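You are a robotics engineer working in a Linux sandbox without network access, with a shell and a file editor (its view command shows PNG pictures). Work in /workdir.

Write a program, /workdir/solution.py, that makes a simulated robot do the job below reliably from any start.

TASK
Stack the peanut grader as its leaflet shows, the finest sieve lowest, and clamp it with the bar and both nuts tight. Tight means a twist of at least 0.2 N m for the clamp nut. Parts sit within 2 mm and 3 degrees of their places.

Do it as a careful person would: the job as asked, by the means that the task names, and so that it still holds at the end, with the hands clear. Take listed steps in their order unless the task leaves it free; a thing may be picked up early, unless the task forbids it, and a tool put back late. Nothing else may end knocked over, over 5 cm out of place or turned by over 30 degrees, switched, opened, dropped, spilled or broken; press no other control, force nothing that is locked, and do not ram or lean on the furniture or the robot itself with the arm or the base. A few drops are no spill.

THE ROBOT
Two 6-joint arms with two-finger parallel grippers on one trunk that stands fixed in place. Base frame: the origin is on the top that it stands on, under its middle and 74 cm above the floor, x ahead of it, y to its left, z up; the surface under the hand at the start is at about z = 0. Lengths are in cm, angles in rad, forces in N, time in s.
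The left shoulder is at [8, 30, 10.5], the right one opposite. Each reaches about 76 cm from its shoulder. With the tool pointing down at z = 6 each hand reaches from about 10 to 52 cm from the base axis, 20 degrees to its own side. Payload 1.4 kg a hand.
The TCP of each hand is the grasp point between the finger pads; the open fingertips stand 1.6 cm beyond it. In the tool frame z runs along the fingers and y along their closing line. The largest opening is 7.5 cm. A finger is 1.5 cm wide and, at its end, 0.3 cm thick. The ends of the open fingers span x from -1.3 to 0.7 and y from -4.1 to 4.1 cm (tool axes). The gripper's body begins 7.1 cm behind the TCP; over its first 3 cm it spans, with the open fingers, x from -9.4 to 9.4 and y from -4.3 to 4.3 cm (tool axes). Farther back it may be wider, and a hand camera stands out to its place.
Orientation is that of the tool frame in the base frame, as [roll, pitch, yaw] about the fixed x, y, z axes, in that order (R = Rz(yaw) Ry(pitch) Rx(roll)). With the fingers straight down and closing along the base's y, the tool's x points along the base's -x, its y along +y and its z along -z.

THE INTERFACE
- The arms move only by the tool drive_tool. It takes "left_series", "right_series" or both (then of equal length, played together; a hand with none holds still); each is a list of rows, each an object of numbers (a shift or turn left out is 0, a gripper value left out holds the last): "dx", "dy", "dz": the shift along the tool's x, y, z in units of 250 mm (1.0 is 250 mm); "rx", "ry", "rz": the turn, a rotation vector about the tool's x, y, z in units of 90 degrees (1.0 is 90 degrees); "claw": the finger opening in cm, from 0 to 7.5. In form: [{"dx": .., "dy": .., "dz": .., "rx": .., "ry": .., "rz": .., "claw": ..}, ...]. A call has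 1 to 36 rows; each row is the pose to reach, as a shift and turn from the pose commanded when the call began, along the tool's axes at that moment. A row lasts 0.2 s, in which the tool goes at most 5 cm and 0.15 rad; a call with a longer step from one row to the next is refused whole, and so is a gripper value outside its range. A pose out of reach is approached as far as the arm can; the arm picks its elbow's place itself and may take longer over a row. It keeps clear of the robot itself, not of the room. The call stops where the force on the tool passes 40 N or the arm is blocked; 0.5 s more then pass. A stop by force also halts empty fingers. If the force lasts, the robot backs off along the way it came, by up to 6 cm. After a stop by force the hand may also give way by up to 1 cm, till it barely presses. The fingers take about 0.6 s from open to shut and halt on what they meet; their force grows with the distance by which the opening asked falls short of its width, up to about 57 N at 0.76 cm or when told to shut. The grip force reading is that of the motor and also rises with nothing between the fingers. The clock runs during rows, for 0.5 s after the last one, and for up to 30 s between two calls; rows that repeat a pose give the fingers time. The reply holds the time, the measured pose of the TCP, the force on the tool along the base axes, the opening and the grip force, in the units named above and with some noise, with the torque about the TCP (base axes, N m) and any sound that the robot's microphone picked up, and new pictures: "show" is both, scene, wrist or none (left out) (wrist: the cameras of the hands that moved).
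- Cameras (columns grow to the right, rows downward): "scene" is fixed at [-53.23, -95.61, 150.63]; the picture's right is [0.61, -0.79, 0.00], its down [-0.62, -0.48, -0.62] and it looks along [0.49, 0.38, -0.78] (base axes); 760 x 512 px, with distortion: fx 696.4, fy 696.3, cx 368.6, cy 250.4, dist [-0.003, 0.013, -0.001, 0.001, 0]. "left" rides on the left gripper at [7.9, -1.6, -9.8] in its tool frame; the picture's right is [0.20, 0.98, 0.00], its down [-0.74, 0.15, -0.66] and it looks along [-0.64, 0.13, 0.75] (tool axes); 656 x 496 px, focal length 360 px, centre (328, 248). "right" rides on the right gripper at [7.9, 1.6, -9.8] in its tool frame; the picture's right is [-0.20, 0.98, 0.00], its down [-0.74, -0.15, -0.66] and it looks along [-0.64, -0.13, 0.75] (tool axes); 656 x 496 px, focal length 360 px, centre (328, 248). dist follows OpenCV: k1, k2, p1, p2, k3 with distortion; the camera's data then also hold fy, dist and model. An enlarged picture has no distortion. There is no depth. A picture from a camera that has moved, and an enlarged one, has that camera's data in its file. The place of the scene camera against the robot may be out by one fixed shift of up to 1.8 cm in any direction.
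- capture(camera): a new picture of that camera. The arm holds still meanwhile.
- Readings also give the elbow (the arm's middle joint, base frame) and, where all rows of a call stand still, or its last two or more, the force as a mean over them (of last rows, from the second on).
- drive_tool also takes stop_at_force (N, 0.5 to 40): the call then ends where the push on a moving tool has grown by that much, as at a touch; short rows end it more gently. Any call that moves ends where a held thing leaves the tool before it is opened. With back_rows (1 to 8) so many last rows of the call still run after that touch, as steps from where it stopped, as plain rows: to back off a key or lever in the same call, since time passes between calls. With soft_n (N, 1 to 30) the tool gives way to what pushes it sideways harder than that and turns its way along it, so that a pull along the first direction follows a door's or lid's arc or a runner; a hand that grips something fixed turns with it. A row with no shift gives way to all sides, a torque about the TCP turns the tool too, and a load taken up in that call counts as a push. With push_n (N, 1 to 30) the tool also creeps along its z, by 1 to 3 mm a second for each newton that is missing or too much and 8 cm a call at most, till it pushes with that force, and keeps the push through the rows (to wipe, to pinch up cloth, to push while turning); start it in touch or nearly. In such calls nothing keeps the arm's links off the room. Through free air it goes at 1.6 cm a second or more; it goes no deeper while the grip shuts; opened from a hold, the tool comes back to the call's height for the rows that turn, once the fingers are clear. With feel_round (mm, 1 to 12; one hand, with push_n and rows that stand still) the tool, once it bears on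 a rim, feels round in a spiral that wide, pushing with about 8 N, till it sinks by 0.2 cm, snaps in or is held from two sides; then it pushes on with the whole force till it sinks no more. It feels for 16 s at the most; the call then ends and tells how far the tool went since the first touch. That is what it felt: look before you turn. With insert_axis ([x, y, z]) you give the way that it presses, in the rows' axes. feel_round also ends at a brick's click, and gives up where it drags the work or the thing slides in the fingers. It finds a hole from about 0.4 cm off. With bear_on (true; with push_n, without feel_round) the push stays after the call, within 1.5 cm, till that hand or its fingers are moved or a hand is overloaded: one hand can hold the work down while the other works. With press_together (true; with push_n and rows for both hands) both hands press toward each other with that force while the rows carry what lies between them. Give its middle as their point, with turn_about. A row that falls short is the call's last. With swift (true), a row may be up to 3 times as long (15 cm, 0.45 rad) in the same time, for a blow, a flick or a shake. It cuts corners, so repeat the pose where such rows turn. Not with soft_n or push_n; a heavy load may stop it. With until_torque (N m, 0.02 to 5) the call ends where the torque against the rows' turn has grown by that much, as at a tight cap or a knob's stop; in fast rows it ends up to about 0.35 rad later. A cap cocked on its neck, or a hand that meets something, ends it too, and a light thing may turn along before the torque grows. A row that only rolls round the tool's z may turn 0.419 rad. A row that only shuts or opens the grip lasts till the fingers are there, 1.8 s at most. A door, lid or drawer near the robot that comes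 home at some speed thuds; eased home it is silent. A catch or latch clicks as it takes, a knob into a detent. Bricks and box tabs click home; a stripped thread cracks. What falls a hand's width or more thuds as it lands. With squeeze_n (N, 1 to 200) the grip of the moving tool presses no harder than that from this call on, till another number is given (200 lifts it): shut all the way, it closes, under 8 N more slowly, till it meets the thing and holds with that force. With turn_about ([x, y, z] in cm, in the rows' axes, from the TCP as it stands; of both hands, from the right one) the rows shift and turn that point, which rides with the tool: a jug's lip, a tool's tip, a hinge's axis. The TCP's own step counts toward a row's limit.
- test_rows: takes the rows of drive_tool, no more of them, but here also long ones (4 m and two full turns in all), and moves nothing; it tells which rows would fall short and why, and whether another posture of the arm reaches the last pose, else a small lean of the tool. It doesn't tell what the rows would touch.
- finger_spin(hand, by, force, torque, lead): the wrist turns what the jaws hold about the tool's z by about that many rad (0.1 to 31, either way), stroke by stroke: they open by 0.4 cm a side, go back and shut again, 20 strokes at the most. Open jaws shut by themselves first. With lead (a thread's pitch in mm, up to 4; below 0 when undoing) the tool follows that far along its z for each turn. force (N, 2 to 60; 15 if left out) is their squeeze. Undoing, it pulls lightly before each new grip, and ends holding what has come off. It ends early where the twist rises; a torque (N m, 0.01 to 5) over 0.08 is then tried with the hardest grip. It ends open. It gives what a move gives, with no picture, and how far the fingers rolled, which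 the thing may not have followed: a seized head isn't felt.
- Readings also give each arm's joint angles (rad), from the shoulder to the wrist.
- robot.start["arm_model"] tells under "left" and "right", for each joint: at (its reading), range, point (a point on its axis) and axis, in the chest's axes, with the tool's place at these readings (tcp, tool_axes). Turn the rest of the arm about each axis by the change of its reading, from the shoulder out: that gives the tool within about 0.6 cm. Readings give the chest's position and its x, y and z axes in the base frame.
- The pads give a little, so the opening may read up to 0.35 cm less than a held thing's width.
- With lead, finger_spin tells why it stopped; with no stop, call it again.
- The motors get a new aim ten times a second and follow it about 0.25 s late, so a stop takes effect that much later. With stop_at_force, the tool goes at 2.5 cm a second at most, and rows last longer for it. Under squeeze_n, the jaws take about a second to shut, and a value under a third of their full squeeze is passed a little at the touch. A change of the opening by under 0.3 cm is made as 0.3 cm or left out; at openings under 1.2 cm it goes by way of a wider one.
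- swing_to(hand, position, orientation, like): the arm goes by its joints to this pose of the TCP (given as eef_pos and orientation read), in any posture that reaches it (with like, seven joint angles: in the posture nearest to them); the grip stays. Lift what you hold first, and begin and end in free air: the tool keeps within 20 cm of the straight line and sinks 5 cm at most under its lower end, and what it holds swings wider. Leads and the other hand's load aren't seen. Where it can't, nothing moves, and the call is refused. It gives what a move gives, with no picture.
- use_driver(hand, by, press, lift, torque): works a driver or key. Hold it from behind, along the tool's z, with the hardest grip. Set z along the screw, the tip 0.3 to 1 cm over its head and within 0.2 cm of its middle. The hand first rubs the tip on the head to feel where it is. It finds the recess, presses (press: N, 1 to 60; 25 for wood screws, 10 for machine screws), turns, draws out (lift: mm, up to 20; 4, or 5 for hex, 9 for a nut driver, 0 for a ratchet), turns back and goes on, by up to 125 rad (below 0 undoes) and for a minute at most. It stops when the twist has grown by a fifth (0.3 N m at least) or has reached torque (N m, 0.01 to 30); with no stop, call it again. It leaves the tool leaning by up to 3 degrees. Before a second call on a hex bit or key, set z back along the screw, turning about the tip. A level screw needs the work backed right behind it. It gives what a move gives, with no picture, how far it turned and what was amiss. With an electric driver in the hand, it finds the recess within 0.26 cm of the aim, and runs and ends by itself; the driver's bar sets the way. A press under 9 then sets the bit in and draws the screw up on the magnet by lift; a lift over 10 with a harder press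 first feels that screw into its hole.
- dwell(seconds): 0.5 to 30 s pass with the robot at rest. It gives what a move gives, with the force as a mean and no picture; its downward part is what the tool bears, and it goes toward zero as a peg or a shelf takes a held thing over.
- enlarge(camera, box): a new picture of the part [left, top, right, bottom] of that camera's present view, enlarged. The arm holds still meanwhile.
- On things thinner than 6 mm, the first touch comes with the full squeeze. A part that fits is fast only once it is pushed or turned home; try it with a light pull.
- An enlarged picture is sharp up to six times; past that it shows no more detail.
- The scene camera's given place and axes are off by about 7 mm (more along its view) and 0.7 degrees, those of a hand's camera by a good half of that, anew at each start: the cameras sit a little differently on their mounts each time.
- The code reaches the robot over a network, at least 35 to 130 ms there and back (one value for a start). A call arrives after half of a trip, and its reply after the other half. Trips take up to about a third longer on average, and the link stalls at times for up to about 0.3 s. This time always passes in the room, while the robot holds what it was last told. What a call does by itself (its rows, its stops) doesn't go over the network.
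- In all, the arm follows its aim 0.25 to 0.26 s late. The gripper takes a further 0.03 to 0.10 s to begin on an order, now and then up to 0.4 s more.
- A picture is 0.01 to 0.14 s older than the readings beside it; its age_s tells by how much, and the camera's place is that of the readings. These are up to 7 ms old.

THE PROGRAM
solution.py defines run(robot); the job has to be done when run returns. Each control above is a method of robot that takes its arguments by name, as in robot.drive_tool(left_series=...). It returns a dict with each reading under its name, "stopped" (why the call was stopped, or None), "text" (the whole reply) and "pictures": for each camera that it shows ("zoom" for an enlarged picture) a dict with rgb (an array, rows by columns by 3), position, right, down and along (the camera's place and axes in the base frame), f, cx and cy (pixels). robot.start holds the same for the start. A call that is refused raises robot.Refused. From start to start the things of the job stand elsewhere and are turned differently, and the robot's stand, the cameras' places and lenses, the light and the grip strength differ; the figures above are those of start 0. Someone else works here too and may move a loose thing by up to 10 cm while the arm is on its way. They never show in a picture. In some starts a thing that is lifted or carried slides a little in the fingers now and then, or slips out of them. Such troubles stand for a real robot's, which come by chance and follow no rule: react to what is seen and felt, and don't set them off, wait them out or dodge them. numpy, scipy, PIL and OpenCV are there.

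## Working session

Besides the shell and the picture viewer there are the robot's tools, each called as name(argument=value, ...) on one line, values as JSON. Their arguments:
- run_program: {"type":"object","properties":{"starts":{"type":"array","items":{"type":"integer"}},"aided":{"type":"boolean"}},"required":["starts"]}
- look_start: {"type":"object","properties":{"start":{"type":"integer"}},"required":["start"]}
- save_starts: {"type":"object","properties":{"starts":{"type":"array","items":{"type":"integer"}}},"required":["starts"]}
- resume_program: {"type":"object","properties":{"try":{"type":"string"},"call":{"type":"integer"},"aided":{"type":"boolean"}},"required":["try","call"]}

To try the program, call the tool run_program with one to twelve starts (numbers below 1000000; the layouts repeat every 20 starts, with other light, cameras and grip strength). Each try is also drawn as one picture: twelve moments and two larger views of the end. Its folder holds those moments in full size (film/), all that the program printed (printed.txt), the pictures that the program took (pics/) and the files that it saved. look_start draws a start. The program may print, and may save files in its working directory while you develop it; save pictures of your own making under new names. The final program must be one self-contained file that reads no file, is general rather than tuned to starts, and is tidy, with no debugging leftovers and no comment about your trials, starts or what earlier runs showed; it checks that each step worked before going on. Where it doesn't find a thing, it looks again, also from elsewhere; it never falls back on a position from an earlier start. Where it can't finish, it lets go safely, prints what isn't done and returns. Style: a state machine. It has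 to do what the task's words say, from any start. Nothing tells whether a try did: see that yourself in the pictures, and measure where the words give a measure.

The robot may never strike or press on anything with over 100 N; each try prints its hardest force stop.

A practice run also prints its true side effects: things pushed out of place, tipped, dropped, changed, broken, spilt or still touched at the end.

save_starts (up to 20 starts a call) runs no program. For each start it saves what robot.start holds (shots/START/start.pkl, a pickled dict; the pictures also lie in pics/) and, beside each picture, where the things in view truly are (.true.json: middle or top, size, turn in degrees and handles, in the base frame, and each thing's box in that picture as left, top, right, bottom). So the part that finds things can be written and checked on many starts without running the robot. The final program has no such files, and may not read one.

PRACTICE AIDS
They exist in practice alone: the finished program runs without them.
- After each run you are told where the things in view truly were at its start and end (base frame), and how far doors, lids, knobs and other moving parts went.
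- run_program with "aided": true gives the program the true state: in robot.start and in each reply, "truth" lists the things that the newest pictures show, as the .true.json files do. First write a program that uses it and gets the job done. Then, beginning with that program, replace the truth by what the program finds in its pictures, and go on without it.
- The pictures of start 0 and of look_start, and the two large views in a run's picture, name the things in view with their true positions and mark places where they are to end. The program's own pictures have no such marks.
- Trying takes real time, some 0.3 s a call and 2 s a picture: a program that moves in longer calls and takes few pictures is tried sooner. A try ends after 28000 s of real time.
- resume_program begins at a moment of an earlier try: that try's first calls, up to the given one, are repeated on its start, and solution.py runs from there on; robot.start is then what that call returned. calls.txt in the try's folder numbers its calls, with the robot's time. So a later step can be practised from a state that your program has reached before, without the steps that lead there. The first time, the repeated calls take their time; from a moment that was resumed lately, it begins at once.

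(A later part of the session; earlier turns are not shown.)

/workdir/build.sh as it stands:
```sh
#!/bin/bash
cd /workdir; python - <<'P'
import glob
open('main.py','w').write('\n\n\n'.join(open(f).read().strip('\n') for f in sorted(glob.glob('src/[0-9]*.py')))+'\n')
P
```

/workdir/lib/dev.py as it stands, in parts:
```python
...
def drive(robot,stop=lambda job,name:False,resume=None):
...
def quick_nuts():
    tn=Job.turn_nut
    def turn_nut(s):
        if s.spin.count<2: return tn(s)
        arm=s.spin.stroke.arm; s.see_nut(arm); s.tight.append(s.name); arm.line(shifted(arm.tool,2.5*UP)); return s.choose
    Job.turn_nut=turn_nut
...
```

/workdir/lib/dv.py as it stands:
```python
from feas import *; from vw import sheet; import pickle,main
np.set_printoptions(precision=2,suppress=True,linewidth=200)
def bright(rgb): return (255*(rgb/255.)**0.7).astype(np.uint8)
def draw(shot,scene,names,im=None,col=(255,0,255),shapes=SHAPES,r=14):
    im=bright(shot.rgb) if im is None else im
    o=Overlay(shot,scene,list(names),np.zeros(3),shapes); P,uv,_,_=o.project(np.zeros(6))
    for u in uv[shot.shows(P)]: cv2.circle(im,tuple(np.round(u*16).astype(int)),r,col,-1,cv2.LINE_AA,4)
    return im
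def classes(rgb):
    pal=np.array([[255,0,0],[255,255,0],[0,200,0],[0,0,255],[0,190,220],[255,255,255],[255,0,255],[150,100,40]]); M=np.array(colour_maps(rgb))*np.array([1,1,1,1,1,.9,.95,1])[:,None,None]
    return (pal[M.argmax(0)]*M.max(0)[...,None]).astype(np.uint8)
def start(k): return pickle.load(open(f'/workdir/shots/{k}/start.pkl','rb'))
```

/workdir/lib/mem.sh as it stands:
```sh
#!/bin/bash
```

```bash
cd /workdir; cat src/60_arm.py src/70_eyes.py
```

```text
# ---------------------------------------------------------------------------------------------------
# Driving the arms

FRICTION = np.array([0.006, 0.022, 0.02, 0.026, 0.019, 0.017])
SQUEEZE = 200


class Arm:
    """One arm. Its joints are soft, so commands lead the wanted angles by what friction holds back."""

    def __init__(self, robot, hand):
        self.robot, self.hand, self.reply = robot, hand, robot.start
        picture = robot.start["pictures"][hand]
        self.given_mount = inverse(self.reading) @ camera_pose(picture)
        self.mount, self.offsets = self.given_mount, np.zeros(6)
        self.gains = white_balance(picture["rgb"])
        self.lag = np.array([-FRICTION, FRICTION])
        self.command = None
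        self.load = None

    @property
    def reading(self):
        rot = Rotation.from_euler("xyz", self.reply[self.hand + "_orientation"]).as_matrix()
        return pose(rot, self.reply[self.hand + "_eef_pos"])

    @property
    def joints(self):
        return joints_for(self.hand, self.reading)

    @property
    def tool(self):
        """Where the tool truly is, as far as the calibration knows."""
        return forward(self.hand, self.joints + self.offsets)

    @property
    def opening(self):
        return self.reply[self.hand + "_opening"]

    @property
    def twist(self):
        """The torque on the tool about the vertical."""
        return self.reply[self.hand + "_wrist_torque"][2]

    def commanded(self):
        """The commanded pose; where that is unknown, the arm is first told to stay as it is."""
        if self.command is None:
            here, keys = self.reading, ("_eef_pos", "_orientation", "_joint angles")
            position, orientation, like = (list(self.reply[self.hand + key]) for key in keys)
            try:
                self.reply = self.robot.swing_to(hand=self.hand, position=position, orientation=orientation, like=like)
            except self.robot.Refused:
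                pass
            self.command = here
        return self.command

    def send(self, commands, claw=None, **options):
        commands = through(self.commanded(), commands, 4.5, 0.14)
        for first in range(0, len(commands), 36):
            batch = commands[first:first + 36]
            steps = offset(np.eye(4), inverse(self.command) @ batch) / ([25] * 3 + [np.pi / 2] * 3)
            rows = [dict(zip(("dx", "dy", "dz", "rx", "ry", "rz"), step.tolist())) for step in steps]
            if claw is not None:
                rows[0]["claw"] = float(claw)
            self.reply = self.robot.drive_tool(**{self.hand + "_series": rows}, **options)
            self.command = batch[-1]
            if self.reply["stopped"] or "out of reach" in self.reply["text"]:
                self.command = None
                raise Trouble(f"the {self.hand} hand was stopped ({self.reply['stopped'] or 'out of reach'})")

    def follow(self, tools, free=True):
        """Move through true tool poses. In free air, the friction is learnt from where the joints come to rest."""
        push = joints_for(self.hand, self.commanded()) - self.joints
        held, run, commands = self.joints, np.zeros(6), []
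        for aim in joints_for(self.hand, np.asarray(tools)) - self.offsets:
            change = np.where(np.abs(aim - held) > 0.0015, aim - held, 0)
            push = np.where(change == 0, 0.5 * push, np.where(change > 0, self.lag[1], self.lag[0]))
            run, held = np.where(run * change > 0, run, 0) + change, held + change
            commands.append(np.clip(held + push, JOINT_LOW + 0.01, JOINT_HIGH - 0.01))
        self.send(forward(self.hand, np.array(commands + commands[-1:] * 2)))
        if free:
            if norm(self.tool[:3, 3] - tools[-1][:3, 3]) > 2.0:
                raise Trouble(f"the {self.hand} hand is held back")
            observed = commands[-1] - self.joints
            for lag, sign in zip(self.lag, (-1, 1)):
                sound = (sign * run > 0.012) & (np.abs(observed - sign * FRICTION) < FRICTION)
                lag[sound] += 0.5 * (observed - lag)[sound]

    def line(self, goal, shift=1.5, free=True):
        self.follow(straight(self.tool, goal, shift), free)

    def settle(self, goal, tolerance=0.07, tries=5):
        """Creep up on a pose in free air. A twitch of the last joint makes the arm take even the smallest step."""
        aim = joints_for(self.hand, goal) - self.offsets
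        for _ in range(tries):
            error = offset(self.tool, goal)
            if norm(error[:3] * [1, 1, 0.5]) < tolerance and norm(error[3:]) < 0.003 + tolerance / 10:
                break
            short = aim - self.joints
            push = joints_for(self.hand, self.commanded()) - self.joints
            lag = np.where(short > 0, self.lag[1], self.lag[0])
            push = np.where(np.abs(short) > 0.0017, np.where(push / lag > 0.7, push, 0.7 * lag) + 0.75 * short, 0.6 * push)
            twitch = np.copysign(0.022, push) * (np.arange(6) == 5)
            self.send(forward(self.hand, self.joints + np.array([push, push - twitch, push])))

    def relax(self):
        """Stop pushing: command the pose that the arm has."""
        self.send([self.reading])

    def open(self, opening):
        if abs(self.opening - opening) > 0.25:
            self.send([self.commanded()] * 2, claw=opening, squeeze_n=SQUEEZE)

    def shut(self, squeeze=SQUEEZE):
        self.send([self.commanded()] * 2, claw=0, squeeze_n=squeeze)

    def shot(self, picture, masked=True):
        tool = self.tool
        shot = Shot(picture, tool @ self.mount, self.gains)
        shot.arm, shot.joints = self, self.joints
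        for hull in gripper_hulls(self.opening) if masked else ():
            shot.blank_hull(apply(tool, hull), 5)
        return shot

    def look(self):
        self.send([self.commanded()], show="wrist")
        return self.shot(self.reply["pictures"][self.hand])


class Calibration:
    """A Kalman filter over each arm's joint offsets and camera mount, and the stand's place and turn."""

    def __init__(self, world):
        self.world = world
        self.state = np.zeros(27)
        self.covariance = np.diag(np.square(([0.03] * 6 + [0.35] * 3 + [0.009] * 3) * 2 + [1, 1, 1]))

    @staticmethod
    def part(arm):
        return slice(0, 12) if arm.hand == "left" else slice(12, 24)

    def tool(self, shot, state):
        return forward(shot.arm.hand, shot.joints + state[..., self.part(shot.arm)][..., :6])

    def camera(self, shot, state):
        return self.tool(shot, state) @ nudged(shot.arm.given_mount, state[..., self.part(shot.arm)][..., 6:])

    @staticmethod
    def stand(state):
        return flat(state[..., 24], state[..., 25], BOARD_TOP, state[..., 26])

    def reset_stand(self, frame, shift, yaw):
        """Start anew from a guess at the stand's pose."""
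        self.state[24:] = *frame[:2, 3], bearing(frame[:3, 0])
        self.covariance[24:], self.covariance[:, 24:] = 0, 0
        self.covariance[24:, 24:] = np.diag(np.square([shift, shift, yaw]))
        self.publish()

    def loosen(self, shift, yaw):
        """Allow for the stand having been pushed a little."""
        self.covariance[24:, 24:] += np.diag(np.square([shift, shift, yaw]))

    def linearised(self, shot, expected, seen, state):
        """The misfit between a frame that the state expects and the camera saw, its slopes, and the joints' play."""
        states = state + 1e-5 * np.vstack([np.zeros(27), np.eye(27)])
        misfits = offset(expected(states), self.camera(shot, states) @ inverse(shot.camera) @ seen)
        slopes = (misfits[1:] - misfits[0]).T / 1e-5
        joints = slopes[:, self.part(shot.arm)][:, :6]
        return misfits[0], slopes, joints @ joints.T * 0.003 ** 2 + spread(0.04, 0.04, 0.15, 0.15)

    def doubt(self, shot):
        """The covariance of the stand's pose as a shot would show it."""
        _, slopes, play = self.linearised(shot, self.stand, self.stand(self.state), self.state)
        return slopes @ self.covariance @ slopes.T + play

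    def observe(self, shot, expected, fit):
        state = self.state
        for _ in range(3):
            misfit, slopes, play = self.linearised(shot, expected, fit.frame, state)
            gain = self.covariance @ slopes.T @ np.linalg.inv(slopes @ self.covariance @ slopes.T + play + 2 * fit.covariance)
            state = self.state - gain @ (misfit + slopes @ (self.state - state))
        self.state, self.covariance = state, self.covariance - gain @ slopes @ self.covariance
        self.publish()

    def publish(self):
        world = self.world
        for arm in world.arms.values():
            own = self.state[self.part(arm)]
            arm.offsets, arm.mount = own[:6], nudged(arm.given_mount, own[6:])
        if "stand" in world.things:
            change = self.stand(self.state) @ inverse(world.things["stand"])
            for name in ["stand"] + world.built:
                world.things[name] = change @ world.things[name]
# ---------------------------------------------------------------------------------------------------
# Finding and measuring things

VIEWS = 3


def is_sound(fit, matched=0.45, seen=0.2):
    return fit.matched > matched and fit.seen > seen and fit.evidence > 0.55 * fit.seen


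def best_of(fits):
    return max((fit for fit in fits if fit is not None), key=lambda fit: fit.merit, default=None)


class Eyes:
    """Keeps the world's things up to date from the three cameras."""

    def __init__(self, robot, world):
        self.robot, self.world = robot, world
        self.calibration = Calibration(world)
        picture = robot.start["pictures"]["scene"]
        self.scene_camera, self.scene_gains = camera_pose(picture), white_balance(picture["rgb"])

    def without_robot(self, shot):
        """Blank the arms in a shot; a hand's own gripper is blanked already."""
        for arm in self.world.arms.values():
            links, gripper = arm_balls(arm.hand, arm.joints + arm.offsets, arm.opening)
            shot.blank_balls(links if arm is shot.arm else np.vstack([links, gripper]))
        return shot

    def overview(self, count=2):
        """The work area from the scene camera, put together from count by count enlarged pictures."""
        whole = self.robot.start["pictures"]["scene"]
        size = np.array(whole["rgb"].shape[1::-1])
        middle, half = self.area()
        corners = np.column_stack(grid(*np.transpose([middle - half, middle + half]), [0, 5]))
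        pixels = np.clip(Shot(whole, self.scene_camera, self.scene_gains).pixels(corners), 0, size)
        span = size * np.clip((np.ptp(pixels, axis=0) / size).max(), 0.4, 1)
        first, tile = np.clip((pixels.min(0) + pixels.max(0) - span) / 2, 0, size - span), span / count
        tiles = [[self.robot.enlarge(camera="scene", box=np.r_[corner, corner + tile].tolist())["pictures"]["zoom"]
                  for corner in (first + tile * [column, row] for column in range(count))] for row in range(count)]
        rgb = np.vstack([np.hstack([picture["rgb"] for picture in row]) for row in tiles])
        return self.without_robot(Shot(tiles[0][0] | {"rgb": rgb}, self.scene_camera, self.scene_gains))

    def area(self):
        """The middle and the half sides of the rectangle in which things may lie."""
        if "board" not in self.world.things:
            return WORK_MIDDLE, WORK_HALF
        return np.array([WORK_MIDDLE[0], self.world.things["board"][1, 3]]), np.array([WORK_HALF[0], 49.0])

    def recall(self, shots):
        """The shots, with their cameras where the calibration now puts them."""
        for shot in shots:
            shot.camera = self.calibration.camera(shot, self.calibration.state)
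        return shots

    def calibrate_mount(self, arm, picture):
        shapes = {"fingers": finger_shape(arm.opening)}
        shot = arm.shot(picture, masked=False)
        fit = locate(shot, {"fingers": arm.tool}, ["fingers"], spread(0.45, 0.45, 0.7, 0.7), shapes=shapes)
        if fit.matched > 0.5:
            self.calibration.observe(shot, lambda state: self.calibration.tool(shot, state), fit)

    def find_stand(self, shots):
        """Find the stand anywhere in the shots, and learn from all that show it."""
        fits = {}
        for shot in shots:
            guesses = scan([shot], "stand", WORK_MIDDLE + [4, 0], (14, 35), BOARD_TOP, 3)
            fits[shot] = best_of(self.fit_stand(shot, {"stand": guess}) for guess in guesses)
        shots = sorted((shot for shot in shots if fits[shot] is not None), key=lambda shot: -fits[shot].merit)
        if not shots or not is_sound(fits[shots[0]], 0.55, 0.4):
            raise Trouble("the stand is not in sight")
        frame = fits[shots[0]].frame
        self.world.things["stand"] = flat(*frame[:2, 3], BOARD_TOP, bearing(frame[:3, 0]))
        self.calibration.reset_stand(frame, 5.0, 8 * DEG)
        for shot in shots:
            self.learn_stand(*self.recall([shot]), may_have_moved=False)

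    def fit_stand(self, shot, scene):
        """Fit the stand, with what is built on it, from a rough guess."""
        names, fits = list(scene), []
        for doubt in (spread(1.5, 1.2, 2.5, 5), spread(0.7, 0.7, 2, 3)):
            fits.append(locate(shot, scene | self.carried(shot.arm), names, doubt))
            scene = {name: fits[-1].frame @ inverse(scene["stand"]) @ scene[name] for name in names}
        return best_of(fits)

    def see_stand(self, shot):
        """Fit the stand, with what is built on it, where it is expected."""
        scene = self.world.things | self.carried(shot.arm)
        names = [name for name in ["stand"] + self.world.built
                 if name not in NUTS and shot.shows(apply(scene[name], SHAPES[name].edges[0][:, :3])).mean() > 0.2]
        if "stand" not in names:
            scene["posts"], names = scene.pop("stand"), ["posts"] + names
        return locate(shot, scene, names, 2 * self.calibration.doubt(shot) + spread(0.1, 0.05, 0.2, 0.4))

    def seek_stand(self, shot, may_have_moved):
        """Look for the stand all round the place where it was thought to be."""
        things, calibration = self.world.things, self.calibration
        stand, fits = things["stand"], []
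        for guess in [stand] + scan([shot], "stand", stand[:2, 3], (14, 14), BOARD_TOP):
            guess = flat(*guess[:3, 3], bearing(stand[:3, 0]) + wrap(offset(stand, guess)[5], np.pi))
            fits.append(self.fit_stand(shot, {name: guess @ inverse(stand) @ things[name] for name in ["stand"] + self.world.built}))
        fit = best_of(fits)
        if not is_sound(fit, 0.55):
            return None
        step = offset(stand, fit.frame)
        if step @ np.linalg.solve(calibration.doubt(shot) + fit.covariance, step) > 30:
            if not may_have_moved:
                return None
            calibration.reset_stand(fit.frame, 3.0, 5 * DEG)
        return fit

    def learn_stand(self, shot, seek=True, may_have_moved=True):
        """Take the stand from a hand camera's shot; gives its pose as that shot shows it, or None."""
        fit = self.see_stand(shot)
        if not is_sound(fit, seen=0.1):
            fit = self.seek_stand(shot, may_have_moved) if seek or fit.seen > 0.35 else None
        if fit is None:
            return None
        arm, mount = shot.arm, shot.arm.mount
        self.calibration.observe(shot, self.calibration.stand, fit)
        if arm.load is not None:
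            arm.load.frame = arm.mount @ inverse(mount) @ arm.load.frame
        old, shot.camera = shot.camera, self.calibration.camera(shot, self.calibration.state)
        return shot.camera @ inverse(old) @ fit.frame

    def find_board(self, shots):
        """Find the board under the stand, and fit it in one shot after another."""
        things = self.world.things
        guesses = scan(self.recall(shots), "board", things["stand"][:2, 3], (14, 21), 0.0, 1)
        if not guesses:
            raise Trouble("the board is not in sight")
        things["board"], doubt = guesses[0], spread(1.5, 0.01, 0.01, 1.5)
        for shot in shots[::-1]:
            fit = locate(shot, things, ["board"], doubt + spread(0.2, 0.15, 0.15, 0.3))
            if is_sound(fit, 0.4, 0.03):
                things["board"], doubt = flat(*fit.frame[:2, 3], 0, bearing(fit.frame[:3, 0])), fit.covariance

    def align_scene_camera(self, shot):
        """Correct the scene camera's pose by board and stand, which the hands have measured; gives whether that worked."""
        for doubt in (spread(1.5, 1.5, 0.9, 0.9), spread(0.6, 0.6, 0.3, 0.3)):
            fit = locate(shot, self.world.things, ["board", "stand"], doubt, shot.camera)
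            if is_sound(fit, 0.3):
                self.scene_camera = shot.camera = shot.camera @ inverse(fit.frame) @ shot.camera
        return is_sound(fit, 0.3)

    @staticmethod
    def carried(arm):
        return {} if arm.load is None else {arm.load.name: arm.tool @ arm.load.frame}

    def resting(self, name, frame, doubt=1.5):
        """The poses in which a thing may lie at about this place: flat, or leaning on the board's edge."""
        shape, board = SHAPES[name], self.world.things["board"]
        gap = edge_gap(board, frame[:3, 3])
        x, y, yaw = *frame[:2, 3], bearing(frame[:3, 0])
        poses = [flat(x, y, BOARD_TOP if gap > -1 else 0, yaw)]
        if -shape.radius < gap < doubt and name not in NUTS:
            within = apply(inverse(board), frame[:3, 3])[:2]
            axis = (BOARD_HALF - np.abs(within)).argmin()
            out = board[:3, axis] * np.sign(within[axis])
            out = out if shape.round else frame[:3, 0] * np.sign(out @ frame[:3, 0])
            poses.append(pose(upright(UP + 0.2 * out) @ turn(2, yaw), [x, y, 0.19 * shape.radius if shape.round else 1.1]))
        return poses

    def verify(self, name, frame, shots, doubt):
        """Fit a guess in the shots that show it best; the scores are those of all these shots together."""
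        shape, scene = SHAPES[name], self.world.things
        clear = {shot: clarity(shot, apply(frame, shape.balls[:, :3])).mean() for shot in shots}
        views = sorted((shot for shot in shots if clear[shot] > 0.05), key=lambda shot: -clear[shot])[:VIEWS]
        fits = []
        for shot in views[:1] + views:
            pivot = pose(frame[:3, :3], centre_of(name, frame))
            fit = locate(shot, scene | {name: frame}, [name], doubt, pivot)
            fit.frame = fit.frame @ inverse(pivot) @ frame
            if not fits or is_sound(fit) and fit.merit > best_of(fits).merit:
                frame = fit.frame
            fits.append(fit)
            doubt = np.minimum(doubt, spread(0.2 + 0.04 * shape.radius, 0.3, 4, 4))
        if not fits:
            return Fit(np.zeros(6), doubt, -1.0, 0.0, 0.0, frame)
        best, shares = best_of(fits[1:]), np.array([fit.seen for fit in fits[1:]]) + 1e-6
        matched = np.average([fit.matched for fit in fits[1:]], weights=shares)
        evidence = sum(fit.evidence for fit in fits[1:]) / shares.sum() * shares.max()
        return replace(best, evidence=evidence, matched=matched, seen=shares.max())

    def search(self, name, shots, middle, half, heights=None):
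        """The best fit of a loose part that lies flat, or in any way at one of some heights; or None."""
        shape = SHAPES[name]
        if heights is None:
            guesses = [(frame, spread(0.2 + 0.1 * shape.radius, 0.2, 1 + 3 * (slant(frame) > 0), 0.01 if shape.round else 4))
                       for guess in scan(shots, name, middle, half, 0.0, 6, world=self.world) for frame in self.resting(name, guess)]
        else:
            guesses = [(frame, spread(0.2 * shape.radius, 0.2 * shape.radius, 10, 10))
                       for z in heights for frame in scan(shots, name, middle, half, z, 10, True, self.world)]
        fits = [self.verify(name, frame, shots, doubt) for frame, doubt in guesses]
        self.debug = fits
        fits = [fit for fit in fits if is_sound(fit, 0.5, 0.3) and fit.evidence > 1.05 * fit.seen and self.world.is_open(name, fit.frame)]
        return max(fits, key=lambda fit: fit.merit / (fit.seen + 0.3), default=None)

    def spot(self, name, shots, middle, half, heights=(0.0,)):
        """Search shots for a loose part and note its place; gives whether it was found."""
        self.world.things.pop(name, None)
        fit = self.search(name, shots, middle, half)
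        if fit is None or name in NUTS and fit.matched < 0.68:
            fit = best_of([fit, self.search(name, shots, middle, half, heights)])
        if fit is not None:
            self.world.things[name] = fit.frame
        return fit is not None

    def review(self, shot):
        """Follow up loose parts that the shot no longer shows in their places; gives whether any had moved."""
        things, moved = self.world.things, False
        for name in PARTS:
            if name in self.world.built or name not in things or things[name][2, 3] > 2 * BOARD_TOP:
                continue
            old = locate(shot, things, [name], spread(0.7, 0.3, 1, 0.01 if SHAPES[name].round else 3))
            if old.seen > 0.5 and not is_sound(old, 0.6):
                new = self.search(name, [shot], things[name][:2, 3], (14, 14))
                if new is not None and is_sound(new, 0.6) and new.merit > old.merit + 0.6:
                    things[name], moved = new.frame, True
        return moved

    def measure(self, name, shot):
        """A close look at a part before it is gripped; gives whether it is there."""
        things, shape = self.world.things, SHAPES[name]
        frame = things[name]
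        yaw = 0.01 if shape.round and slant(frame) < TUMBLED else 4

        def near(guess):
            return locate(shot, things | {name: guess}, [name], spread(0.7, 0.3, 1 if slant(guess) < 2 * DEG else 4, yaw))

        fit = near(frame)
        if frame[2, 3] < 2 * BOARD_TOP and slant(frame) < TUMBLED and edge_gap(things["board"], frame[:3, 3]) < shape.radius + 1:
            rests = self.resting(name, fit.frame, 0.6) if is_sound(fit, 0.55) else self.resting(name, frame)
            plausible = [fit] if slant(fit.frame) < 4 * DEG or len(rests) > 1 else []
            fit = best_of([near(rest) for rest in rests] + plausible)
        if not is_sound(fit, 0.55, 0.4):
            fit = best_of([fit, locate(shot, things, [name], spread(1.3, 0.8, 7, yaw))])
        if name in NUTS and not is_sound(fit, 0.8, 0.4):
            fit = best_of([fit, self.search(name, [shot], frame[:2, 3], (7, 7), [0.0])])
        if is_sound(fit, 0.45, 0.3):
            things[name] = fit.frame
        return is_sound(fit, 0.45, 0.3)

    def in_hand(self, arm, shot):
        """Measure how the load lies in the fingers; gives whether it was seen there."""
        name = arm.load.name
        tool = shot.camera @ inverse(arm.mount)
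        frame = tool @ clamped(arm.load)
        grip = pose(frame[:3, :3], apply(tool, np.array([0, 0, 0.8])))
        axes = np.kron(np.eye(2), tool[:3, :3])
        fits = []
        for scale in (0.3, 1, 3, 4, 5, 6, 7)[not arm.load.measured:]:
            slack = np.array([0.15, 0.02, 0.15, 0.4 * DEG, 1.8 * DEG, 0.4 * DEG]) * scale + [0, 0.02, 0, 0.4 * DEG, 0, 0.4 * DEG]
            fits.append(locate(shot, self.world.things | {name: frame}, [name], axes @ np.diag(slack ** 2) @ axes.T, grip))
            if is_sound(fits[-1], 0.7 if scale >= 1 else 0.78):
                break
        fit = best_of(fits)
        if is_sound(fit):
            arm.load = Load(name, inverse(tool) @ fit.frame @ inverse(grip) @ frame, True)
        return is_sound(fit)

    def placed(self, name, shot, stand, expected):
        """A part's pose on the stand, in the stand's axes, from a shot that shows the stand at that pose; or None."""
        change = stand @ inverse(self.world.things["stand"])
        scene = {other: change @ frame for other, frame in self.world.things.items()} | {name: stand @ expected}
        yaw = 0.01 if SHAPES[name].round else 2
        fit = locate(shot, scene, [name], spread(0.2, 0.2, 1.5, yaw))
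        if not is_sound(fit, 0.7):
            fit = best_of([fit, locate(shot, scene, [name], spread(0.6, 0.6, 5, 3 * yaw))])
        return inverse(stand) @ fit.frame if is_sound(fit, 0.45) else None
```

```bash
cd /workdir; ./build.sh; cat > solution.py <<'E'
import sys; sys.path.insert(0,'/workdir/lib')
from dev import *
def run(robot): quick_nuts(); drive(robot,lambda job,name: job.troubles>5 or time.time()-T0>5400)
E
python -c "import main"; cat lib/mem.sh; pgrep -af mem.sh; cat lib/lg.sh
```

```text
#!/bin/bash
6352 /bin/bash lib/mem.sh
#!/bin/bash
# lg.sh RUN : the log without fit lines
grep -v "^        fit" /workdir/runs/$1*/log.txt | cut -c1-${W:-165}
```

run_program(starts=[4,6,9,12,13,17,18], aided=true)

```text
start 4: the program ran to its end; ended at 1225 s after 586 calls; force stops 0; side effects: none; picture: runs/032_start4/film.png
truly, at the start (base frame, cm): grader stand middle [37.0, 0.0, 11.4], turned -90.0 degrees; catch pan middle [20.8, -17.5, 2.9], turned 94.0 degrees; blue sieve middle [51.4, 30.0, 2.9], turned -151.0 degrees; green sieve middle [49.5, -29.6, 2.9], turned -153.0 degrees; yellow sieve middle [21.8, 16.5, 2.9], turned 165.0 degrees; red sieve middle [36.0, 28.2, 2.9], turned -167.0 degrees; grader lid middle [26.7, -35.6, 2.6], turned 82.0 degrees; clamp bar middle [19.8, -4.2, 1.8], turned -43.0 degrees; clamp nut middle [21.9, 30.2, 1.9], turned 135.0 degrees; clamp nut middle [46.2, -16.4, 1.9], turned 38.0 degrees; peanut grader board middle [37.0, 0.0, 0.6], turned -90.0 degrees; peanut grader leaflet middle [64.2, 0.0, 13.3], turned -90.0 degrees
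truly, at the end (base frame, cm): grader stand middle [37.0, 0.0, 11.4], turned -90.0 degrees; catch pan middle [37.0, 0.0, 4.3], turned 133.0 degrees; blue sieve middle [37.1, 0.1, 7.1], turned 150.0 degrees; green sieve middle [37.0, 0.0, 9.8], turned -102.0 degrees; yellow sieve middle [37.0, 0.0, 12.6], turned 155.0 degrees; red sieve middle [36.9, 0.0, 15.3], turned 154.0 degrees; grader lid middle [36.8, 0.0, 17.8], turned 137.0 degrees; clamp bar middle [37.0, -0.1, 19.8], turned -90.0 degrees; clamp nut middle [37.0, -7.0, 21.8], turned 169.0 degrees; clamp nut middle [37.0, 7.0, 21.8], turned 60.0 degrees; peanut grader board middle [37.0, 0.0, 0.6], turned -90.0 degrees; peanut grader leaflet middle [64.2, 0.0, 13.3], turned -90.0 degrees
[501] release: the right hand is held back
[541] reach: the left hand finds no free way
[553] reach: no grip reaches the tumbled second nut
[563] reach: no grip reaches the tumbled second nut
[574] reach: no grip reaches the tumbled second nut
[585] reach: no grip reaches the second nut
END pan [0.  0.  1.4] blu [-0.1  0.1  4.2] gre [0.  0.  6.9] yel [0.  0.  9.7] red [-0.  -0.1 12.4] lid [-0.  -0.2 15.2] bar [ 0.1  0.  18. ] fir [ 7.   0.  19.9] sec [-7.   0.  19.9]
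built 8 tight 1 setbacks {'yellow': 1, 'second nut': 2} calls 586 t 1224.9 cpu 108

start 6: the program ran to its end; ended at 804 s after 416 calls; force stops 0; side effects: none; picture: runs/032_start6/film.png
truly, at the start (base frame, cm): grader stand middle [44.4, 0.1, 11.4], turned -96.0 degrees; catch pan middle [28.5, -17.0, 2.9], turned -90.0 degrees; blue sieve middle [52.2, 35.7, 2.7], turned 166.0 degrees; green sieve middle [45.0, -26.3, 2.9], turned -74.0 degrees; yellow sieve middle [30.9, 7.7, 2.9], turned 90.0 degrees; red sieve middle [25.7, 33.8, 2.9], turned -157.0 degrees; grader lid middle [27.9, -37.8, 2.6], turned -116.0 degrees; clamp bar middle [13.7, 4.8, 0.6], turned -110.0 degrees; clamp nut middle [40.4, 14.1, 1.9], turned 169.0 degrees; clamp nut middle [31.2, -27.6, 1.9], turned 156.0 degrees; peanut grader board middle [37.0, 0.0, 0.6], turned -90.0 degrees; peanut grader leaflet middle [64.7, -1.4, 13.3], turned -90.0 degrees
truly, at the end (base frame, cm): grader stand middle [44.4, 0.1, 11.4], turned -96.0 degrees; catch pan middle [44.3, 0.1, 4.3], turned -98.0 degrees; blue sieve middle [44.3, 0.0, 7.1], turned 90.0 degrees; green sieve middle [44.3, 0.1, 9.8], turned -20.0 degrees; yellow sieve middle [44.3, 0.2, 12.6], turned 87.0 degrees; red sieve middle [44.3, 0.3, 15.3], turned 126.0 degrees; grader lid middle [43.0, -5.0, 21.7], turned -9.0 degrees; clamp bar middle [13.7, 4.8, 0.6], turned -110.0 degrees; clamp nut middle [40.4, 14.1, 1.9], turned 170.0 degrees; clamp nut middle [31.2, -27.6, 1.9], turned 156.0 degrees
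[306] release: the red is not where it was put
[376] release: the right hand is held back
[387] reach: the lid has fallen over
[396] reach: the lid has fallen over
[406] reach: the lid has fallen over
[415] reach: the lid has fallen over
END pan [ 0.01 -0.1   1.4 ] blu [ 0.11 -0.09  4.2 ] gre [ 0.01 -0.1   6.9 ] yel [-0.09 -0.11  9.7 ] red [-0.19 -0.12 12.4 ] lid [ 5.22 -0.86 19.1 ] bar [ -1.47 -31.02  -1.2 ] fir [-13.51  -5.44  -0.  ] sec [ 28.93 -10.23  -0.  ]
built 5 tight 0 setbacks {'red': 1} calls 416 t 804.0 cpu 69

start 9: the program ran to its end; ended at 1022 s after 495 calls; force stops 0; side effects: none; picture: runs/032_start9/film.png
truly, at the start (base frame, cm): grader stand middle [43.3, -3.4, 11.4], turned 5.0 degrees; catch pan middle [28.5, -17.0, 2.9], turned -90.0 degrees; blue sieve middle [45.0, 30.5, 2.9], turned -90.0 degrees; green sieve middle [50.2, -30.4, 2.9], turned 28.0 degrees; yellow sieve middle [32.1, 21.2, 2.9], turned -169.0 degrees; red sieve middle [30.8, 37.4, 2.9], turned -173.0 degrees; grader lid middle [29.4, -30.4, 2.6], turned 36.0 degrees; clamp bar middle [13.0, -9.5, 0.6], turned -87.0 degrees; clamp nut middle [54.7, 30.8, 1.3], turned 149.0 degrees; clamp nut middle [39.5, -23.7, 1.9], turned 9.0 degrees; peanut grader board middle [37.0, 0.0, 0.6], turned -90.0 degrees; peanut grader leaflet middle [64.2, 0.0, 13.3], turned -90.0 degrees
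truly, at the end (base frame, cm): grader stand middle [43.3, -3.4, 11.4], turned 5.0 degrees; catch pan middle [43.3, -3.4, 4.3], turned -43.0 degrees; blue sieve middle [43.4, -3.3, 7.1], turned -95.0 degrees; green sieve middle [43.4, -3.3, 9.8], turned 59.0 degrees; yellow sieve middle [43.5, -3.3, 12.6], turned 155.0 degrees; red sieve middle [43.4, -3.4, 15.3], turned 143.0 degrees; grader lid middle [43.4, -3.4, 17.8], turned 133.0 degrees; clamp bar middle [43.3, -3.4, 19.8], turned -175.0 degrees; clamp nut middle [24.2, 10.0, 1.9], turned 179.0 degrees; clamp nut middle [36.3, -4.0, 21.8], turned -72.0 degrees
[351] grasp: the right hand was stopped (stopped in row 4 (right hand): the held thing left the tool; the commanded pose is now the measured one)
[459] reach: no grip reaches the second nut
[468] reach: no grip reaches the second nut
[477] reach: no grip reaches the second nut
[486] reach: no grip reaches the second nut
[494] reach: no grip reaches the second nut
END pan [-0.   0.   1.4] blu [0.11 0.09 4.2 ] gre [0.11 0.09 6.9 ] yel [0.21 0.08 9.7 ] red [ 0.1  -0.01 12.4 ] lid [ 0.1  -0.01 15.2 ] bar [-0.  0. 18.] fir [-17.86  15.01  -0.  ] sec [-7.03  0.01 19.9 ]
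built 8 tight 1 setbacks {'second nut': 2} calls 495 t 1021.5 cpu 100

start 12: the program ran to its end; ended at 727 s after 480 calls; force stops 0; side effects: grader sieve is still touched; picture: runs/032_start12/film.png
truly, at the start (base frame, cm): grader stand middle [41.5, 6.8, 11.4], turned -177.0 degrees; catch pan middle [29.3, -19.5, 2.9], turned 16.0 degrees; blue sieve middle [47.6, 31.2, 2.9], turned 30.0 degrees; green sieve middle [46.9, -33.5, 2.9], turned -17.0 degrees; yellow sieve middle [23.0, 16.7, 2.9], turned -2.0 degrees; red sieve middle [25.2, 30.0, 2.9], turned -54.0 degrees; grader lid middle [28.8, -41.4, 2.2], turned 118.0 degrees; clamp bar middle [15.6, -0.4, 0.6], turned -99.0 degrees; clamp nut middle [34.3, 18.1, 1.9], turned -33.0 degrees; clamp nut middle [44.5, -23.0, 1.9], turned -146.0 degrees; peanut grader board middle [35.6, -0.8, 0.6], turned -90.0 degrees; peanut grader leaflet middle [64.4, -9.6, 13.3], turned -90.0 degrees
truly, at the end (base frame, cm): grader stand middle [41.5, 6.8, 11.4], turned -177.0 degrees; catch pan middle [41.6, 6.8, 4.3], turned 12.0 degrees; blue sieve middle [41.7, 6.8, 7.1], turned 11.0 degrees; green sieve middle [42.2, 7.3, 14.5], turned 22.0 degrees; yellow sieve middle [23.0, 16.7, 2.9], turned -2.0 degrees; red sieve middle [25.2, 30.0, 2.9], turned -54.0 degrees; grader lid middle [28.8, -41.4, 2.2], turned 118.0 degrees; clamp bar middle [15.6, -0.4, 0.6], turned -99.0 degrees; clamp nut middle [34.3, 18.1, 1.9], turned -33.0 degrees; clamp nut middle [44.5, -23.0, 1.9], turned -146.0 degrees; peanut grader board middle [35.6, -0.8, 0.6], turned -90.0 degrees; peanut grader leaflet middle [64.4, -9.6, 13.3], turned -90.0 degrees
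[187] lower: the stand is out of sight
[203] lower: the stand is out of sight
[271] lower: the stand is out of sight
[304] lower: the stand is out of sight
[347] align: the stand is out of sight
[477] lower: the stand is out of sight
END pan [-0.1   0.01  1.4 ] blu [-0.2   0.01  4.2 ] gre [-0.73 -0.46 11.6 ] yel [ 17.96 -10.85  -0.  ] red [ 15.06 -24.02  -0.  ] lid [15.19 47.23 -0.38] bar [26.24  5.83 -1.2 ] fir [  6.6  -11.66  -0.  ] sec [-1.44 29.92 -0.  ]
built 2 tight 0 setbacks {'green': 7} calls 480 t 727.0 cpu 55

start 13: the program ran to its end; ended at 348 s after 157 calls; force stops 0; side effects: grader sieve is still touched; picture: runs/032_start13/film.png
truly, at the start (base frame, cm): grader stand middle [37.7, 1.9, 11.4], turned -5.0 degrees; catch pan middle [20.3, -15.6, 2.9], turned 24.0 degrees; blue sieve middle [41.9, 16.8, 2.9], turned 163.0 degrees; green sieve middle [42.8, -33.4, 2.9], turned -4.0 degrees; yellow sieve middle [25.5, 18.4, 2.9], turned -176.0 degrees; red sieve middle [42.5, 35.6, 2.9], turned 75.0 degrees; grader lid middle [27.2, -38.0, 2.4], turned 115.0 degrees; clamp bar middle [24.0, 1.0, 1.8], turned -89.0 degrees; clamp nut middle [54.3, 31.1, 1.4], turned 79.0 degrees; clamp nut middle [35.2, -17.3, 1.9], turned 60.0 degrees; peanut grader board middle [36.5, 1.2, 0.6], turned -89.0 degrees; peanut grader leaflet middle [64.7, 2.7, 13.3], turned -90.0 degrees
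truly, at the end (base frame, cm): grader stand middle [37.7, 1.9, 11.4], turned -5.0 degrees; catch pan middle [37.7, 1.9, 4.3], turned -31.0 degrees; blue sieve middle [37.9, 2.4, 12.5], turned 162.0 degrees; green sieve middle [42.8, -33.4, 2.9], turned -4.0 degrees; yellow sieve middle [25.5, 18.4, 2.9], turned -176.0 degrees; red sieve middle [42.5, 35.6, 2.9], turned 75.0 degrees; grader lid middle [27.2, -38.0, 2.4], turned 115.0 degrees; clamp bar middle [24.0, 1.0, 1.8], turned -89.0 degrees; clamp nut middle [54.3, 31.1, 1.4], turned 79.0 degrees; clamp nut middle [35.2, -17.3, 1.9], turned 60.0 degrees; peanut grader board middle [36.5, 1.2, 0.6], turned -89.0 degrees; peanut grader leaflet middle [64.7, 2.7, 13.3], turned -90.0 degrees
[107] align: the stand is out of sight
[124] align: the stand is out of sight
[130] align: the stand is out of sight
[142] align: the stand is out of sight
[148] align: the stand is out of sight
[154] align: the stand is out of sight
END pan [0.  0.  1.4] blu [0.16 0.52 9.6 ] gre [  8.16 -34.72  -0.  ] yel [-13.59  15.37  -0.  ] red [ 1.84 33.99 -0.  ] lid [ -7.02 -40.35  -0.16] bar [-13.57  -2.09   0.  ] fir [13.3  30.46  0.2 ] sec [ -0.82 -19.34  -0.  ]
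built 1 tight 0 setbacks {} calls 157 t 347.5 cpu 55

start 17: the program ran to its end; ended at 1797 s after 1211 calls; force stops 0; side effects: grader bar is still touched; picture: runs/032_start17/film.png
truly, at the start (base frame, cm): grader stand middle [37.7, 0.1, 11.4], turned -159.0 degrees; catch pan middle [26.9, -15.9, 2.9], turned -88.0 degrees; blue sieve middle [48.8, 35.4, 2.9], turned -74.0 degrees; green sieve middle [41.5, -31.1, 2.9], turned 1.0 degrees; yellow sieve middle [23.9, 22.7, 2.9], turned -35.0 degrees; red sieve middle [35.3, 38.0, 2.9], turned 84.0 degrees; grader lid middle [24.6, -34.6, 2.6], turned -177.0 degrees; clamp bar middle [15.7, -12.2, 0.6], turned 85.0 degrees; clamp nut middle [44.8, 13.1, 1.9], turned 158.0 degrees; clamp nut middle [46.8, -15.2, 1.9], turned -3.0 degrees; peanut grader board middle [34.7, 1.5, 0.6], turned -88.0 degrees; peanut grader leaflet middle [64.7, 0.3, 13.3], turned -89.0 degrees
truly, at the end (base frame, cm): grader stand middle [37.8, 0.0, 11.4], turned -159.0 degrees; catch pan middle [37.9, 0.1, 4.3], turned -83.0 degrees; blue sieve middle [37.9, 0.1, 7.1], turned -37.0 degrees; green sieve middle [37.9, 0.2, 9.8], turned 75.0 degrees; yellow sieve middle [37.9, 0.2, 12.6], turned -62.0 degrees; red sieve middle [37.8, 0.3, 15.3], turned 32.0 degrees; grader lid middle [37.9, 0.4, 17.8], turned -93.0 degrees; clamp bar middle [38.1, 0.6, 23.4], turned -161.0 degrees; clamp nut middle [44.8, 13.1, 1.9], turned 158.0 degrees; clamp nut middle [46.8, -15.2, 1.9], turned -3.0 degrees; peanut grader board middle [34.7, 1.5, 0.6], turned -88.0 degrees; peanut grader leaflet middle [64.7, 0.3, 13.3], turned -89.0 degrees
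[408] centre: the stand is out of sight
[456] grasp: the bar has moved
[467] reach: no grip reaches the bar
[718] align: the stand is out of sight
[1104] align: the bar is not in the hand
[1208] align: the stand is out of sight
END pan [-0.13 -0.06  1.4 ] blu [-0.13 -0.06  4.2 ] gre [-0.17 -0.15  6.9 ] yel [-0.17 -0.15  9.7 ] red [-0.11 -0.28 12.4 ] lid [-0.24 -0.34 15.2 ] bar [-0.5  -0.45 21.6 ] fir [-11.23  -9.72  -0.  ] sec [-2.96 17.42 -0.  ]
built 6 tight 0 setbacks {'red': 1, 'bar': 14} calls 1211 t 1797.1 cpu 89

start 18: the program ran to its end; ended at 916 s after 546 calls; force stops 0; side effects: none; picture: runs/032_start18/film.png
truly, at the start (base frame, cm): grader stand middle [36.0, -20.3, 11.4], turned -90.0 degrees; catch pan middle [20.5, -39.0, 2.9], turned -95.0 degrees; blue sieve middle [50.2, 18.3, 2.5], turned -137.0 degrees; green sieve middle [41.5, -46.9, 2.9], turned -179.0 degrees; yellow sieve middle [27.5, -3.2, 2.9], turned -90.0 degrees; red sieve middle [29.8, 12.1, 2.9], turned -60.0 degrees; grader lid middle [23.9, -54.1, 2.6], turned 171.0 degrees; clamp bar middle [19.6, -16.3, 1.8], turned 146.0 degrees; clamp nut middle [19.5, 8.9, 1.9], turned -16.0 degrees; clamp nut middle [36.5, -33.5, 1.9], turned -50.0 degrees; peanut grader board middle [36.0, -20.3, 0.6], turned -90.0 degrees; peanut grader leaflet middle [65.0, -19.1, 13.3], turned -90.0 degrees
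truly, at the end (base frame, cm): grader stand middle [36.0, -20.2, 11.4], turned -90.0 degrees; catch pan middle [36.1, -20.2, 4.3], turned -145.0 degrees; blue sieve middle [36.2, -20.2, 7.1], turned 179.0 degrees; green sieve middle [36.1, -20.3, 9.8], turned -94.0 degrees; yellow sieve middle [36.1, -20.3, 12.6], turned -142.0 degrees; red sieve middle [36.0, -20.3, 15.3], turned -82.0 degrees; grader lid middle [36.0, -20.4, 17.8], turned -125.0 degrees; clamp bar middle [19.6, -16.3, 1.8], turned 146.0 degrees; clamp nut middle [19.5, 8.9, 1.9], turned -16.0 degrees; clamp nut middle [36.5, -33.5, 1.9], turned -50.0 degrees; peanut grader board middle [36.0, -20.2, 0.6], turned -90.0 degrees; peanut grader leaflet middle [65.0, -19.1, 13.3], turned -90.0 degrees
[107] align: the pan is not in the hand
[248] align: the stand is out of sight
[290] release: the left hand is held back
[423] release: the red is not where it was put
[504] align: the stand is out of sight
[544] release: the lid is not where it was put
END pan [0.  0.1 1.4] blu [0.  0.2 4.2] gre [0.1 0.1 6.9] yel [0.1 0.1 9.7] red [ 0.1  0.  12.4] lid [ 0.2  0.  15.2] bar [ -3.9 -16.4   0. ] fir [-29.1 -16.5  -0. ] sec [13.3  0.5 -0. ]
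built 5 tight 0 setbacks {'pan': 3} calls 546 t 916.2 cpu 74
```

```bash
cd /workdir; tail -3 /tmp/mem.txt; awk '{if($2>m)m=$2}END{print m}' <(tail -200 /tmp/mem.txt); W=200 lib/lg.sh 032_start13 | grep -v settle | sed -n 1,60p; cat lib/vf.py
```

```text
01:23:02 427 3556 0.31 1
01:23:32 391 3593 0.29 1
01:24:02 361 3622 0.18 1
3752
lift_hands None [0] t=0 cpu=0 real=0
survey None [6] t=12 cpu=1 real=6
   stand [ 0.4   0.02 -0.05] board [0.38 0.21 0.  ] MISSING ['pan', 'blue', 'green', 'yellow', 'red', 'lid', 'bar', 'first nut', 'second nut']
calibrate None [21] t=54 cpu=7 real=38
take_stock None [39] t=102 cpu=9 real=65
   stand [-0.08 -0.17 -0.05] board [-0.17 -0.6   0.  ] blue [ 0.29  0.27 -0.25] green [-0.4  -0.31 -0.12] yellow [-0.14  0.41  0.25] red [ 0.   -0.26 -0.55] lid [-0.75  0.33 -0.06] pan [-0.36 -0.12  0
choose None [59] t=161 cpu=43 real=167
reach pan [60] t=161 cpu=44 real=180
    plan pan right lean 40 side -1.0 pick 75 place [15. 40.] final True goal [37.62  1.73  2.6 ] slant 0
grasp pan [63] t=203 cpu=45 real=186
    shut [67] 0.38
carry pan [69] t=212 cpu=45 real=195
    sight [71] [ 2.08 11.55 -1.62] [ 1.07 -2.32 -1.79] load [1.57 4.82 2.26] F [-1.2, 0.4, 0.4] TRUE [ -0.88 -11.72   3.05] tilt 0
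align pan [72] t=219 cpu=45 real=202
    sight [73] [ 0.23  0.62 -1.17] [ 1.18 -0.73 -0.1 ] load [1.64 4.78 2.2 ] F [-4.4, -6.0, -3.3] TRUE [-0.24 -0.72  2.55] tilt 0
    sight [78] [ 0.08 -0.19 -0.93] [-0.36  0.28 -0.06] load [1.61 4.82 2.25] F [-1.6, -2.8, -2.4] TRUE [-0.21  0.08  2.35] tilt 0
    sight [84] [-0.05  0.13 -0.94] [0.02 0.19 0.09] load [1.59 4.8  2.27] F [-3.9, -3.1, -2.6] TRUE [ 0.02 -0.2   2.35] tilt 0
lower pan [84] t=233 cpu=46 real=215
    sight [86] [ 0.09 -0.08 -0.03] [-0.17 -0.38  0.  ] load [1.69 4.81 2.11] F [1.2, 0.5, 4.2] TRUE [0.   0.   1.35] tilt 0
    relax [86] twist 0.08 F [1.2, 0.5, 4.2] grip 57.3
release pan [87] t=237 cpu=46 real=222
    placed [90] pan [0.11 0.08 1.35] tilt 0.3 TRUE [0.   0.   1.35] tilt 0
choose pan [90] t=240 cpu=46 real=225
reach blue [92] t=247 cpu=46 real=229
    plan blue left lean 40 side 1.0 pick -30 place [-25.  40.] final True goal [37.64  1.79  5.35] slant 0
grasp blue [95] t=254 cpu=47 real=233
    shut [101] 0.3
carry blue [103] t=264 cpu=47 real=242
    sight [105] [ -1.1  -11.25  -2.34] [ 0.16 -0.45 -0.02] load [ 1.72 -4.82  2.61] F [1.2, -0.2, -4.2] TRUE [-0.22 11.73  6.35] tilt 0
align blue [106] t=270 cpu=48 real=247
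  TROUBLE the stand is out of sight
recover blue [107] t=270 cpu=48 real=249
carry blue [109] t=274 cpu=48 real=252
    sight [111] [ -0.85 -11.19  -2.07] [-0.42 -0.94 -1.1 ] load [ 1.75 -4.81  2.61] F [5.3, -2.0, 1.4] TRUE [-0.42 11.71  6.15] tilt 0
align blue [112] t=280 cpu=49 real=258
    sight [113] [-0.18 -0.26 -1.19] [-1.11  0.01  0.28] load [ 1.75 -4.79  2.61] F [-5.8, 4.8, -3.1] TRUE [-0.15  0.59  5.45] tilt 0
    sight [119] [ 0.03 -0.19 -0.79] [-0.2  -0.03 -0.11] load [ 1.78 -4.8   2.57] F [-0.5, 0.2, -5.0] TRUE [-0.24  0.48  5.05] tilt 0
  TROUBLE the stand is out of sight
recover blue [124] t=294 cpu=50 real=272
carry blue [126] t=297 cpu=50 real=276
    sight [128] [ -0.79 -11.17  -2.39] [ 0.35 -0.42 -1.27] load [ 1.74 -4.81  2.62] F [5.9, -1.8, 1.1] TRUE [-0.43 11.81  6.55] tilt 0
align blue [129] t=304 cpu=50 real=282
  TROUBLE the stand is out of sight
recover blue [130] t=304 cpu=51 real=284
carry blue [132] t=308 cpu=51 real=287
    sight [134] [ -1.38 -11.6   -2.37] [-0.33 -0.03 -0.38] load [ 1.74 -4.79  2.62] F [0.1, -0.5, 2.4] TRUE [ 0.13 12.26  6.45] tilt 0
align blue [135] t=314 cpu=52 real=294
    sight [136] [ 0.11 -0.34 -1.69] [-0.09  0.06 -1.42] load [ 1.73 -4.81  2.63] F [-4.9, 4.0, -2.4] TRUE [-0.07  0.8   5.75] tilt 0
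  TROUBLE the stand is out of sight
recover blue [142] t=322 cpu=52 real=303
carry blue [144] t=326 cpu=53 real=306
    sight [146] [ -1.76 -11.31  -2.38] [ 0.06 -0.03  0.16] load [ 1.73 -4.81  2.62] F [5.8, -1.9, 2.1] TRUE [ 0.67 11.9   6.45] tilt 0
align blue [147] t=332 cpu=53 real=313
  TROUBLE the stand is out of sight
recover blue [148] t=333 cpu=54 real=315
carry blue [150] t=337 cpu=54 real=318
    sight [152] [ -1.31 -11.46  -2.32] [ 0.06 -0.04  0.11] load [ 1.73 -4.81  2.63] F [4.9, -2.1, -0.8] TRUE [ 0.26 11.97  6.55] tilt 0
align blue [153] t=343 cpu=54 real=325
  TROUBLE the stand is out of sight
recover blue [154] t=344 cpu=55 real=326
"""usage: vf.py RUN [-c] fit ids | sID ...   (-c: crop round the fit)"""
import sys,glob; sys.path.insert(0,'/workdir/lib')
from dv import *
def rundir(r):
    g=sorted(glob.glob(f'/workdir/runs/{r}*')); return g[-1]
def fits(d):
    out=[]; f=open(d+'/fits.pkl','rb')
    while True:
        try: out.append(pickle.load(f))
        except EOFError: return out
def load_shot(d,sid,cam):
    s=pickle.load(open(f'{d}/s{sid}.pkl','rb')); rgb=cv2.imdecode(s['jpg'],1)
    sh=Shot(dict(rgb=rgb,f=s['f'],cx=s['c'][0],cy=s['c'][1]),cam,s['gains']); sh.free=np.unpackbits(s['free'])[:rgb.shape[0]*rgb.shape[1]].reshape(rgb.shape[:2]); sh.meta=s; return sh
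def picture(d,F,i,crop=False,raw=False):
    sid,cam,scene,names,cov,frame,shapes,fit=F[i]; shapes=shapes or SHAPES; sh=load_shot(d,sid,cam)
    fr=scene[names[0]] if frame is None else frame; mv=nudged(fr,fit.step)@inverse(fr)
    after=scene|{n:mv@scene[n] for n in names}
    im=bright(sh.rgb); im=(im*(0.75+0.25*sh.free[...,None])).astype(np.uint8)
    if not raw:
        im=draw(sh,scene,names,im,(0,255,255),shapes,8); im=draw(sh,after,names,im,(255,0,255),shapes,12)
    if crop:
        uv=Overlay(sh,{n:after[n] for n in names},names,np.zeros(3),shapes).project(np.zeros(6))[1]
        uv=np.clip(uv,0,im.shape[1::-1]); c=(uv.min(0)+uv.max(0))/2; h=max(np.ptp(uv,axis=0).max()*0.7,40)
        k=250/h; im=cv2.warpAffine(im,np.array([[k,0,250-k*c[0]],[0,k,250-k*c[1]]]),(500,500),flags=cv2.INTER_CUBIC)
    return im,f'{i} s{sid} {names[0]} ev{fit.evidence:.2f} m{fit.matched:.2f} s{fit.seen:.2f}'
if __name__=='__main__':
    d=rundir(sys.argv[1]); F=fits(d); a=[x for x in sys.argv[2:] if not x.startswith('-')]; ims=[]; L=[]
    for x in a:
        if x[0]=='s': im,l=bright(load_shot(d,int(x[1:]),np.eye(4)).rgb),x
        else: im,l=picture(d,F,int(x),'-c' in sys.argv,'-r' in sys.argv)
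        ims.append(im); L.append(l)
    cols=min(len(ims),3 if '-c' in sys.argv or len(ims)>4 else 2); w=max(i.shape[1] for i in ims)*cols
    sheet(ims,'/workdir/view/a.png',cols,min(1,1600/w),L)
```

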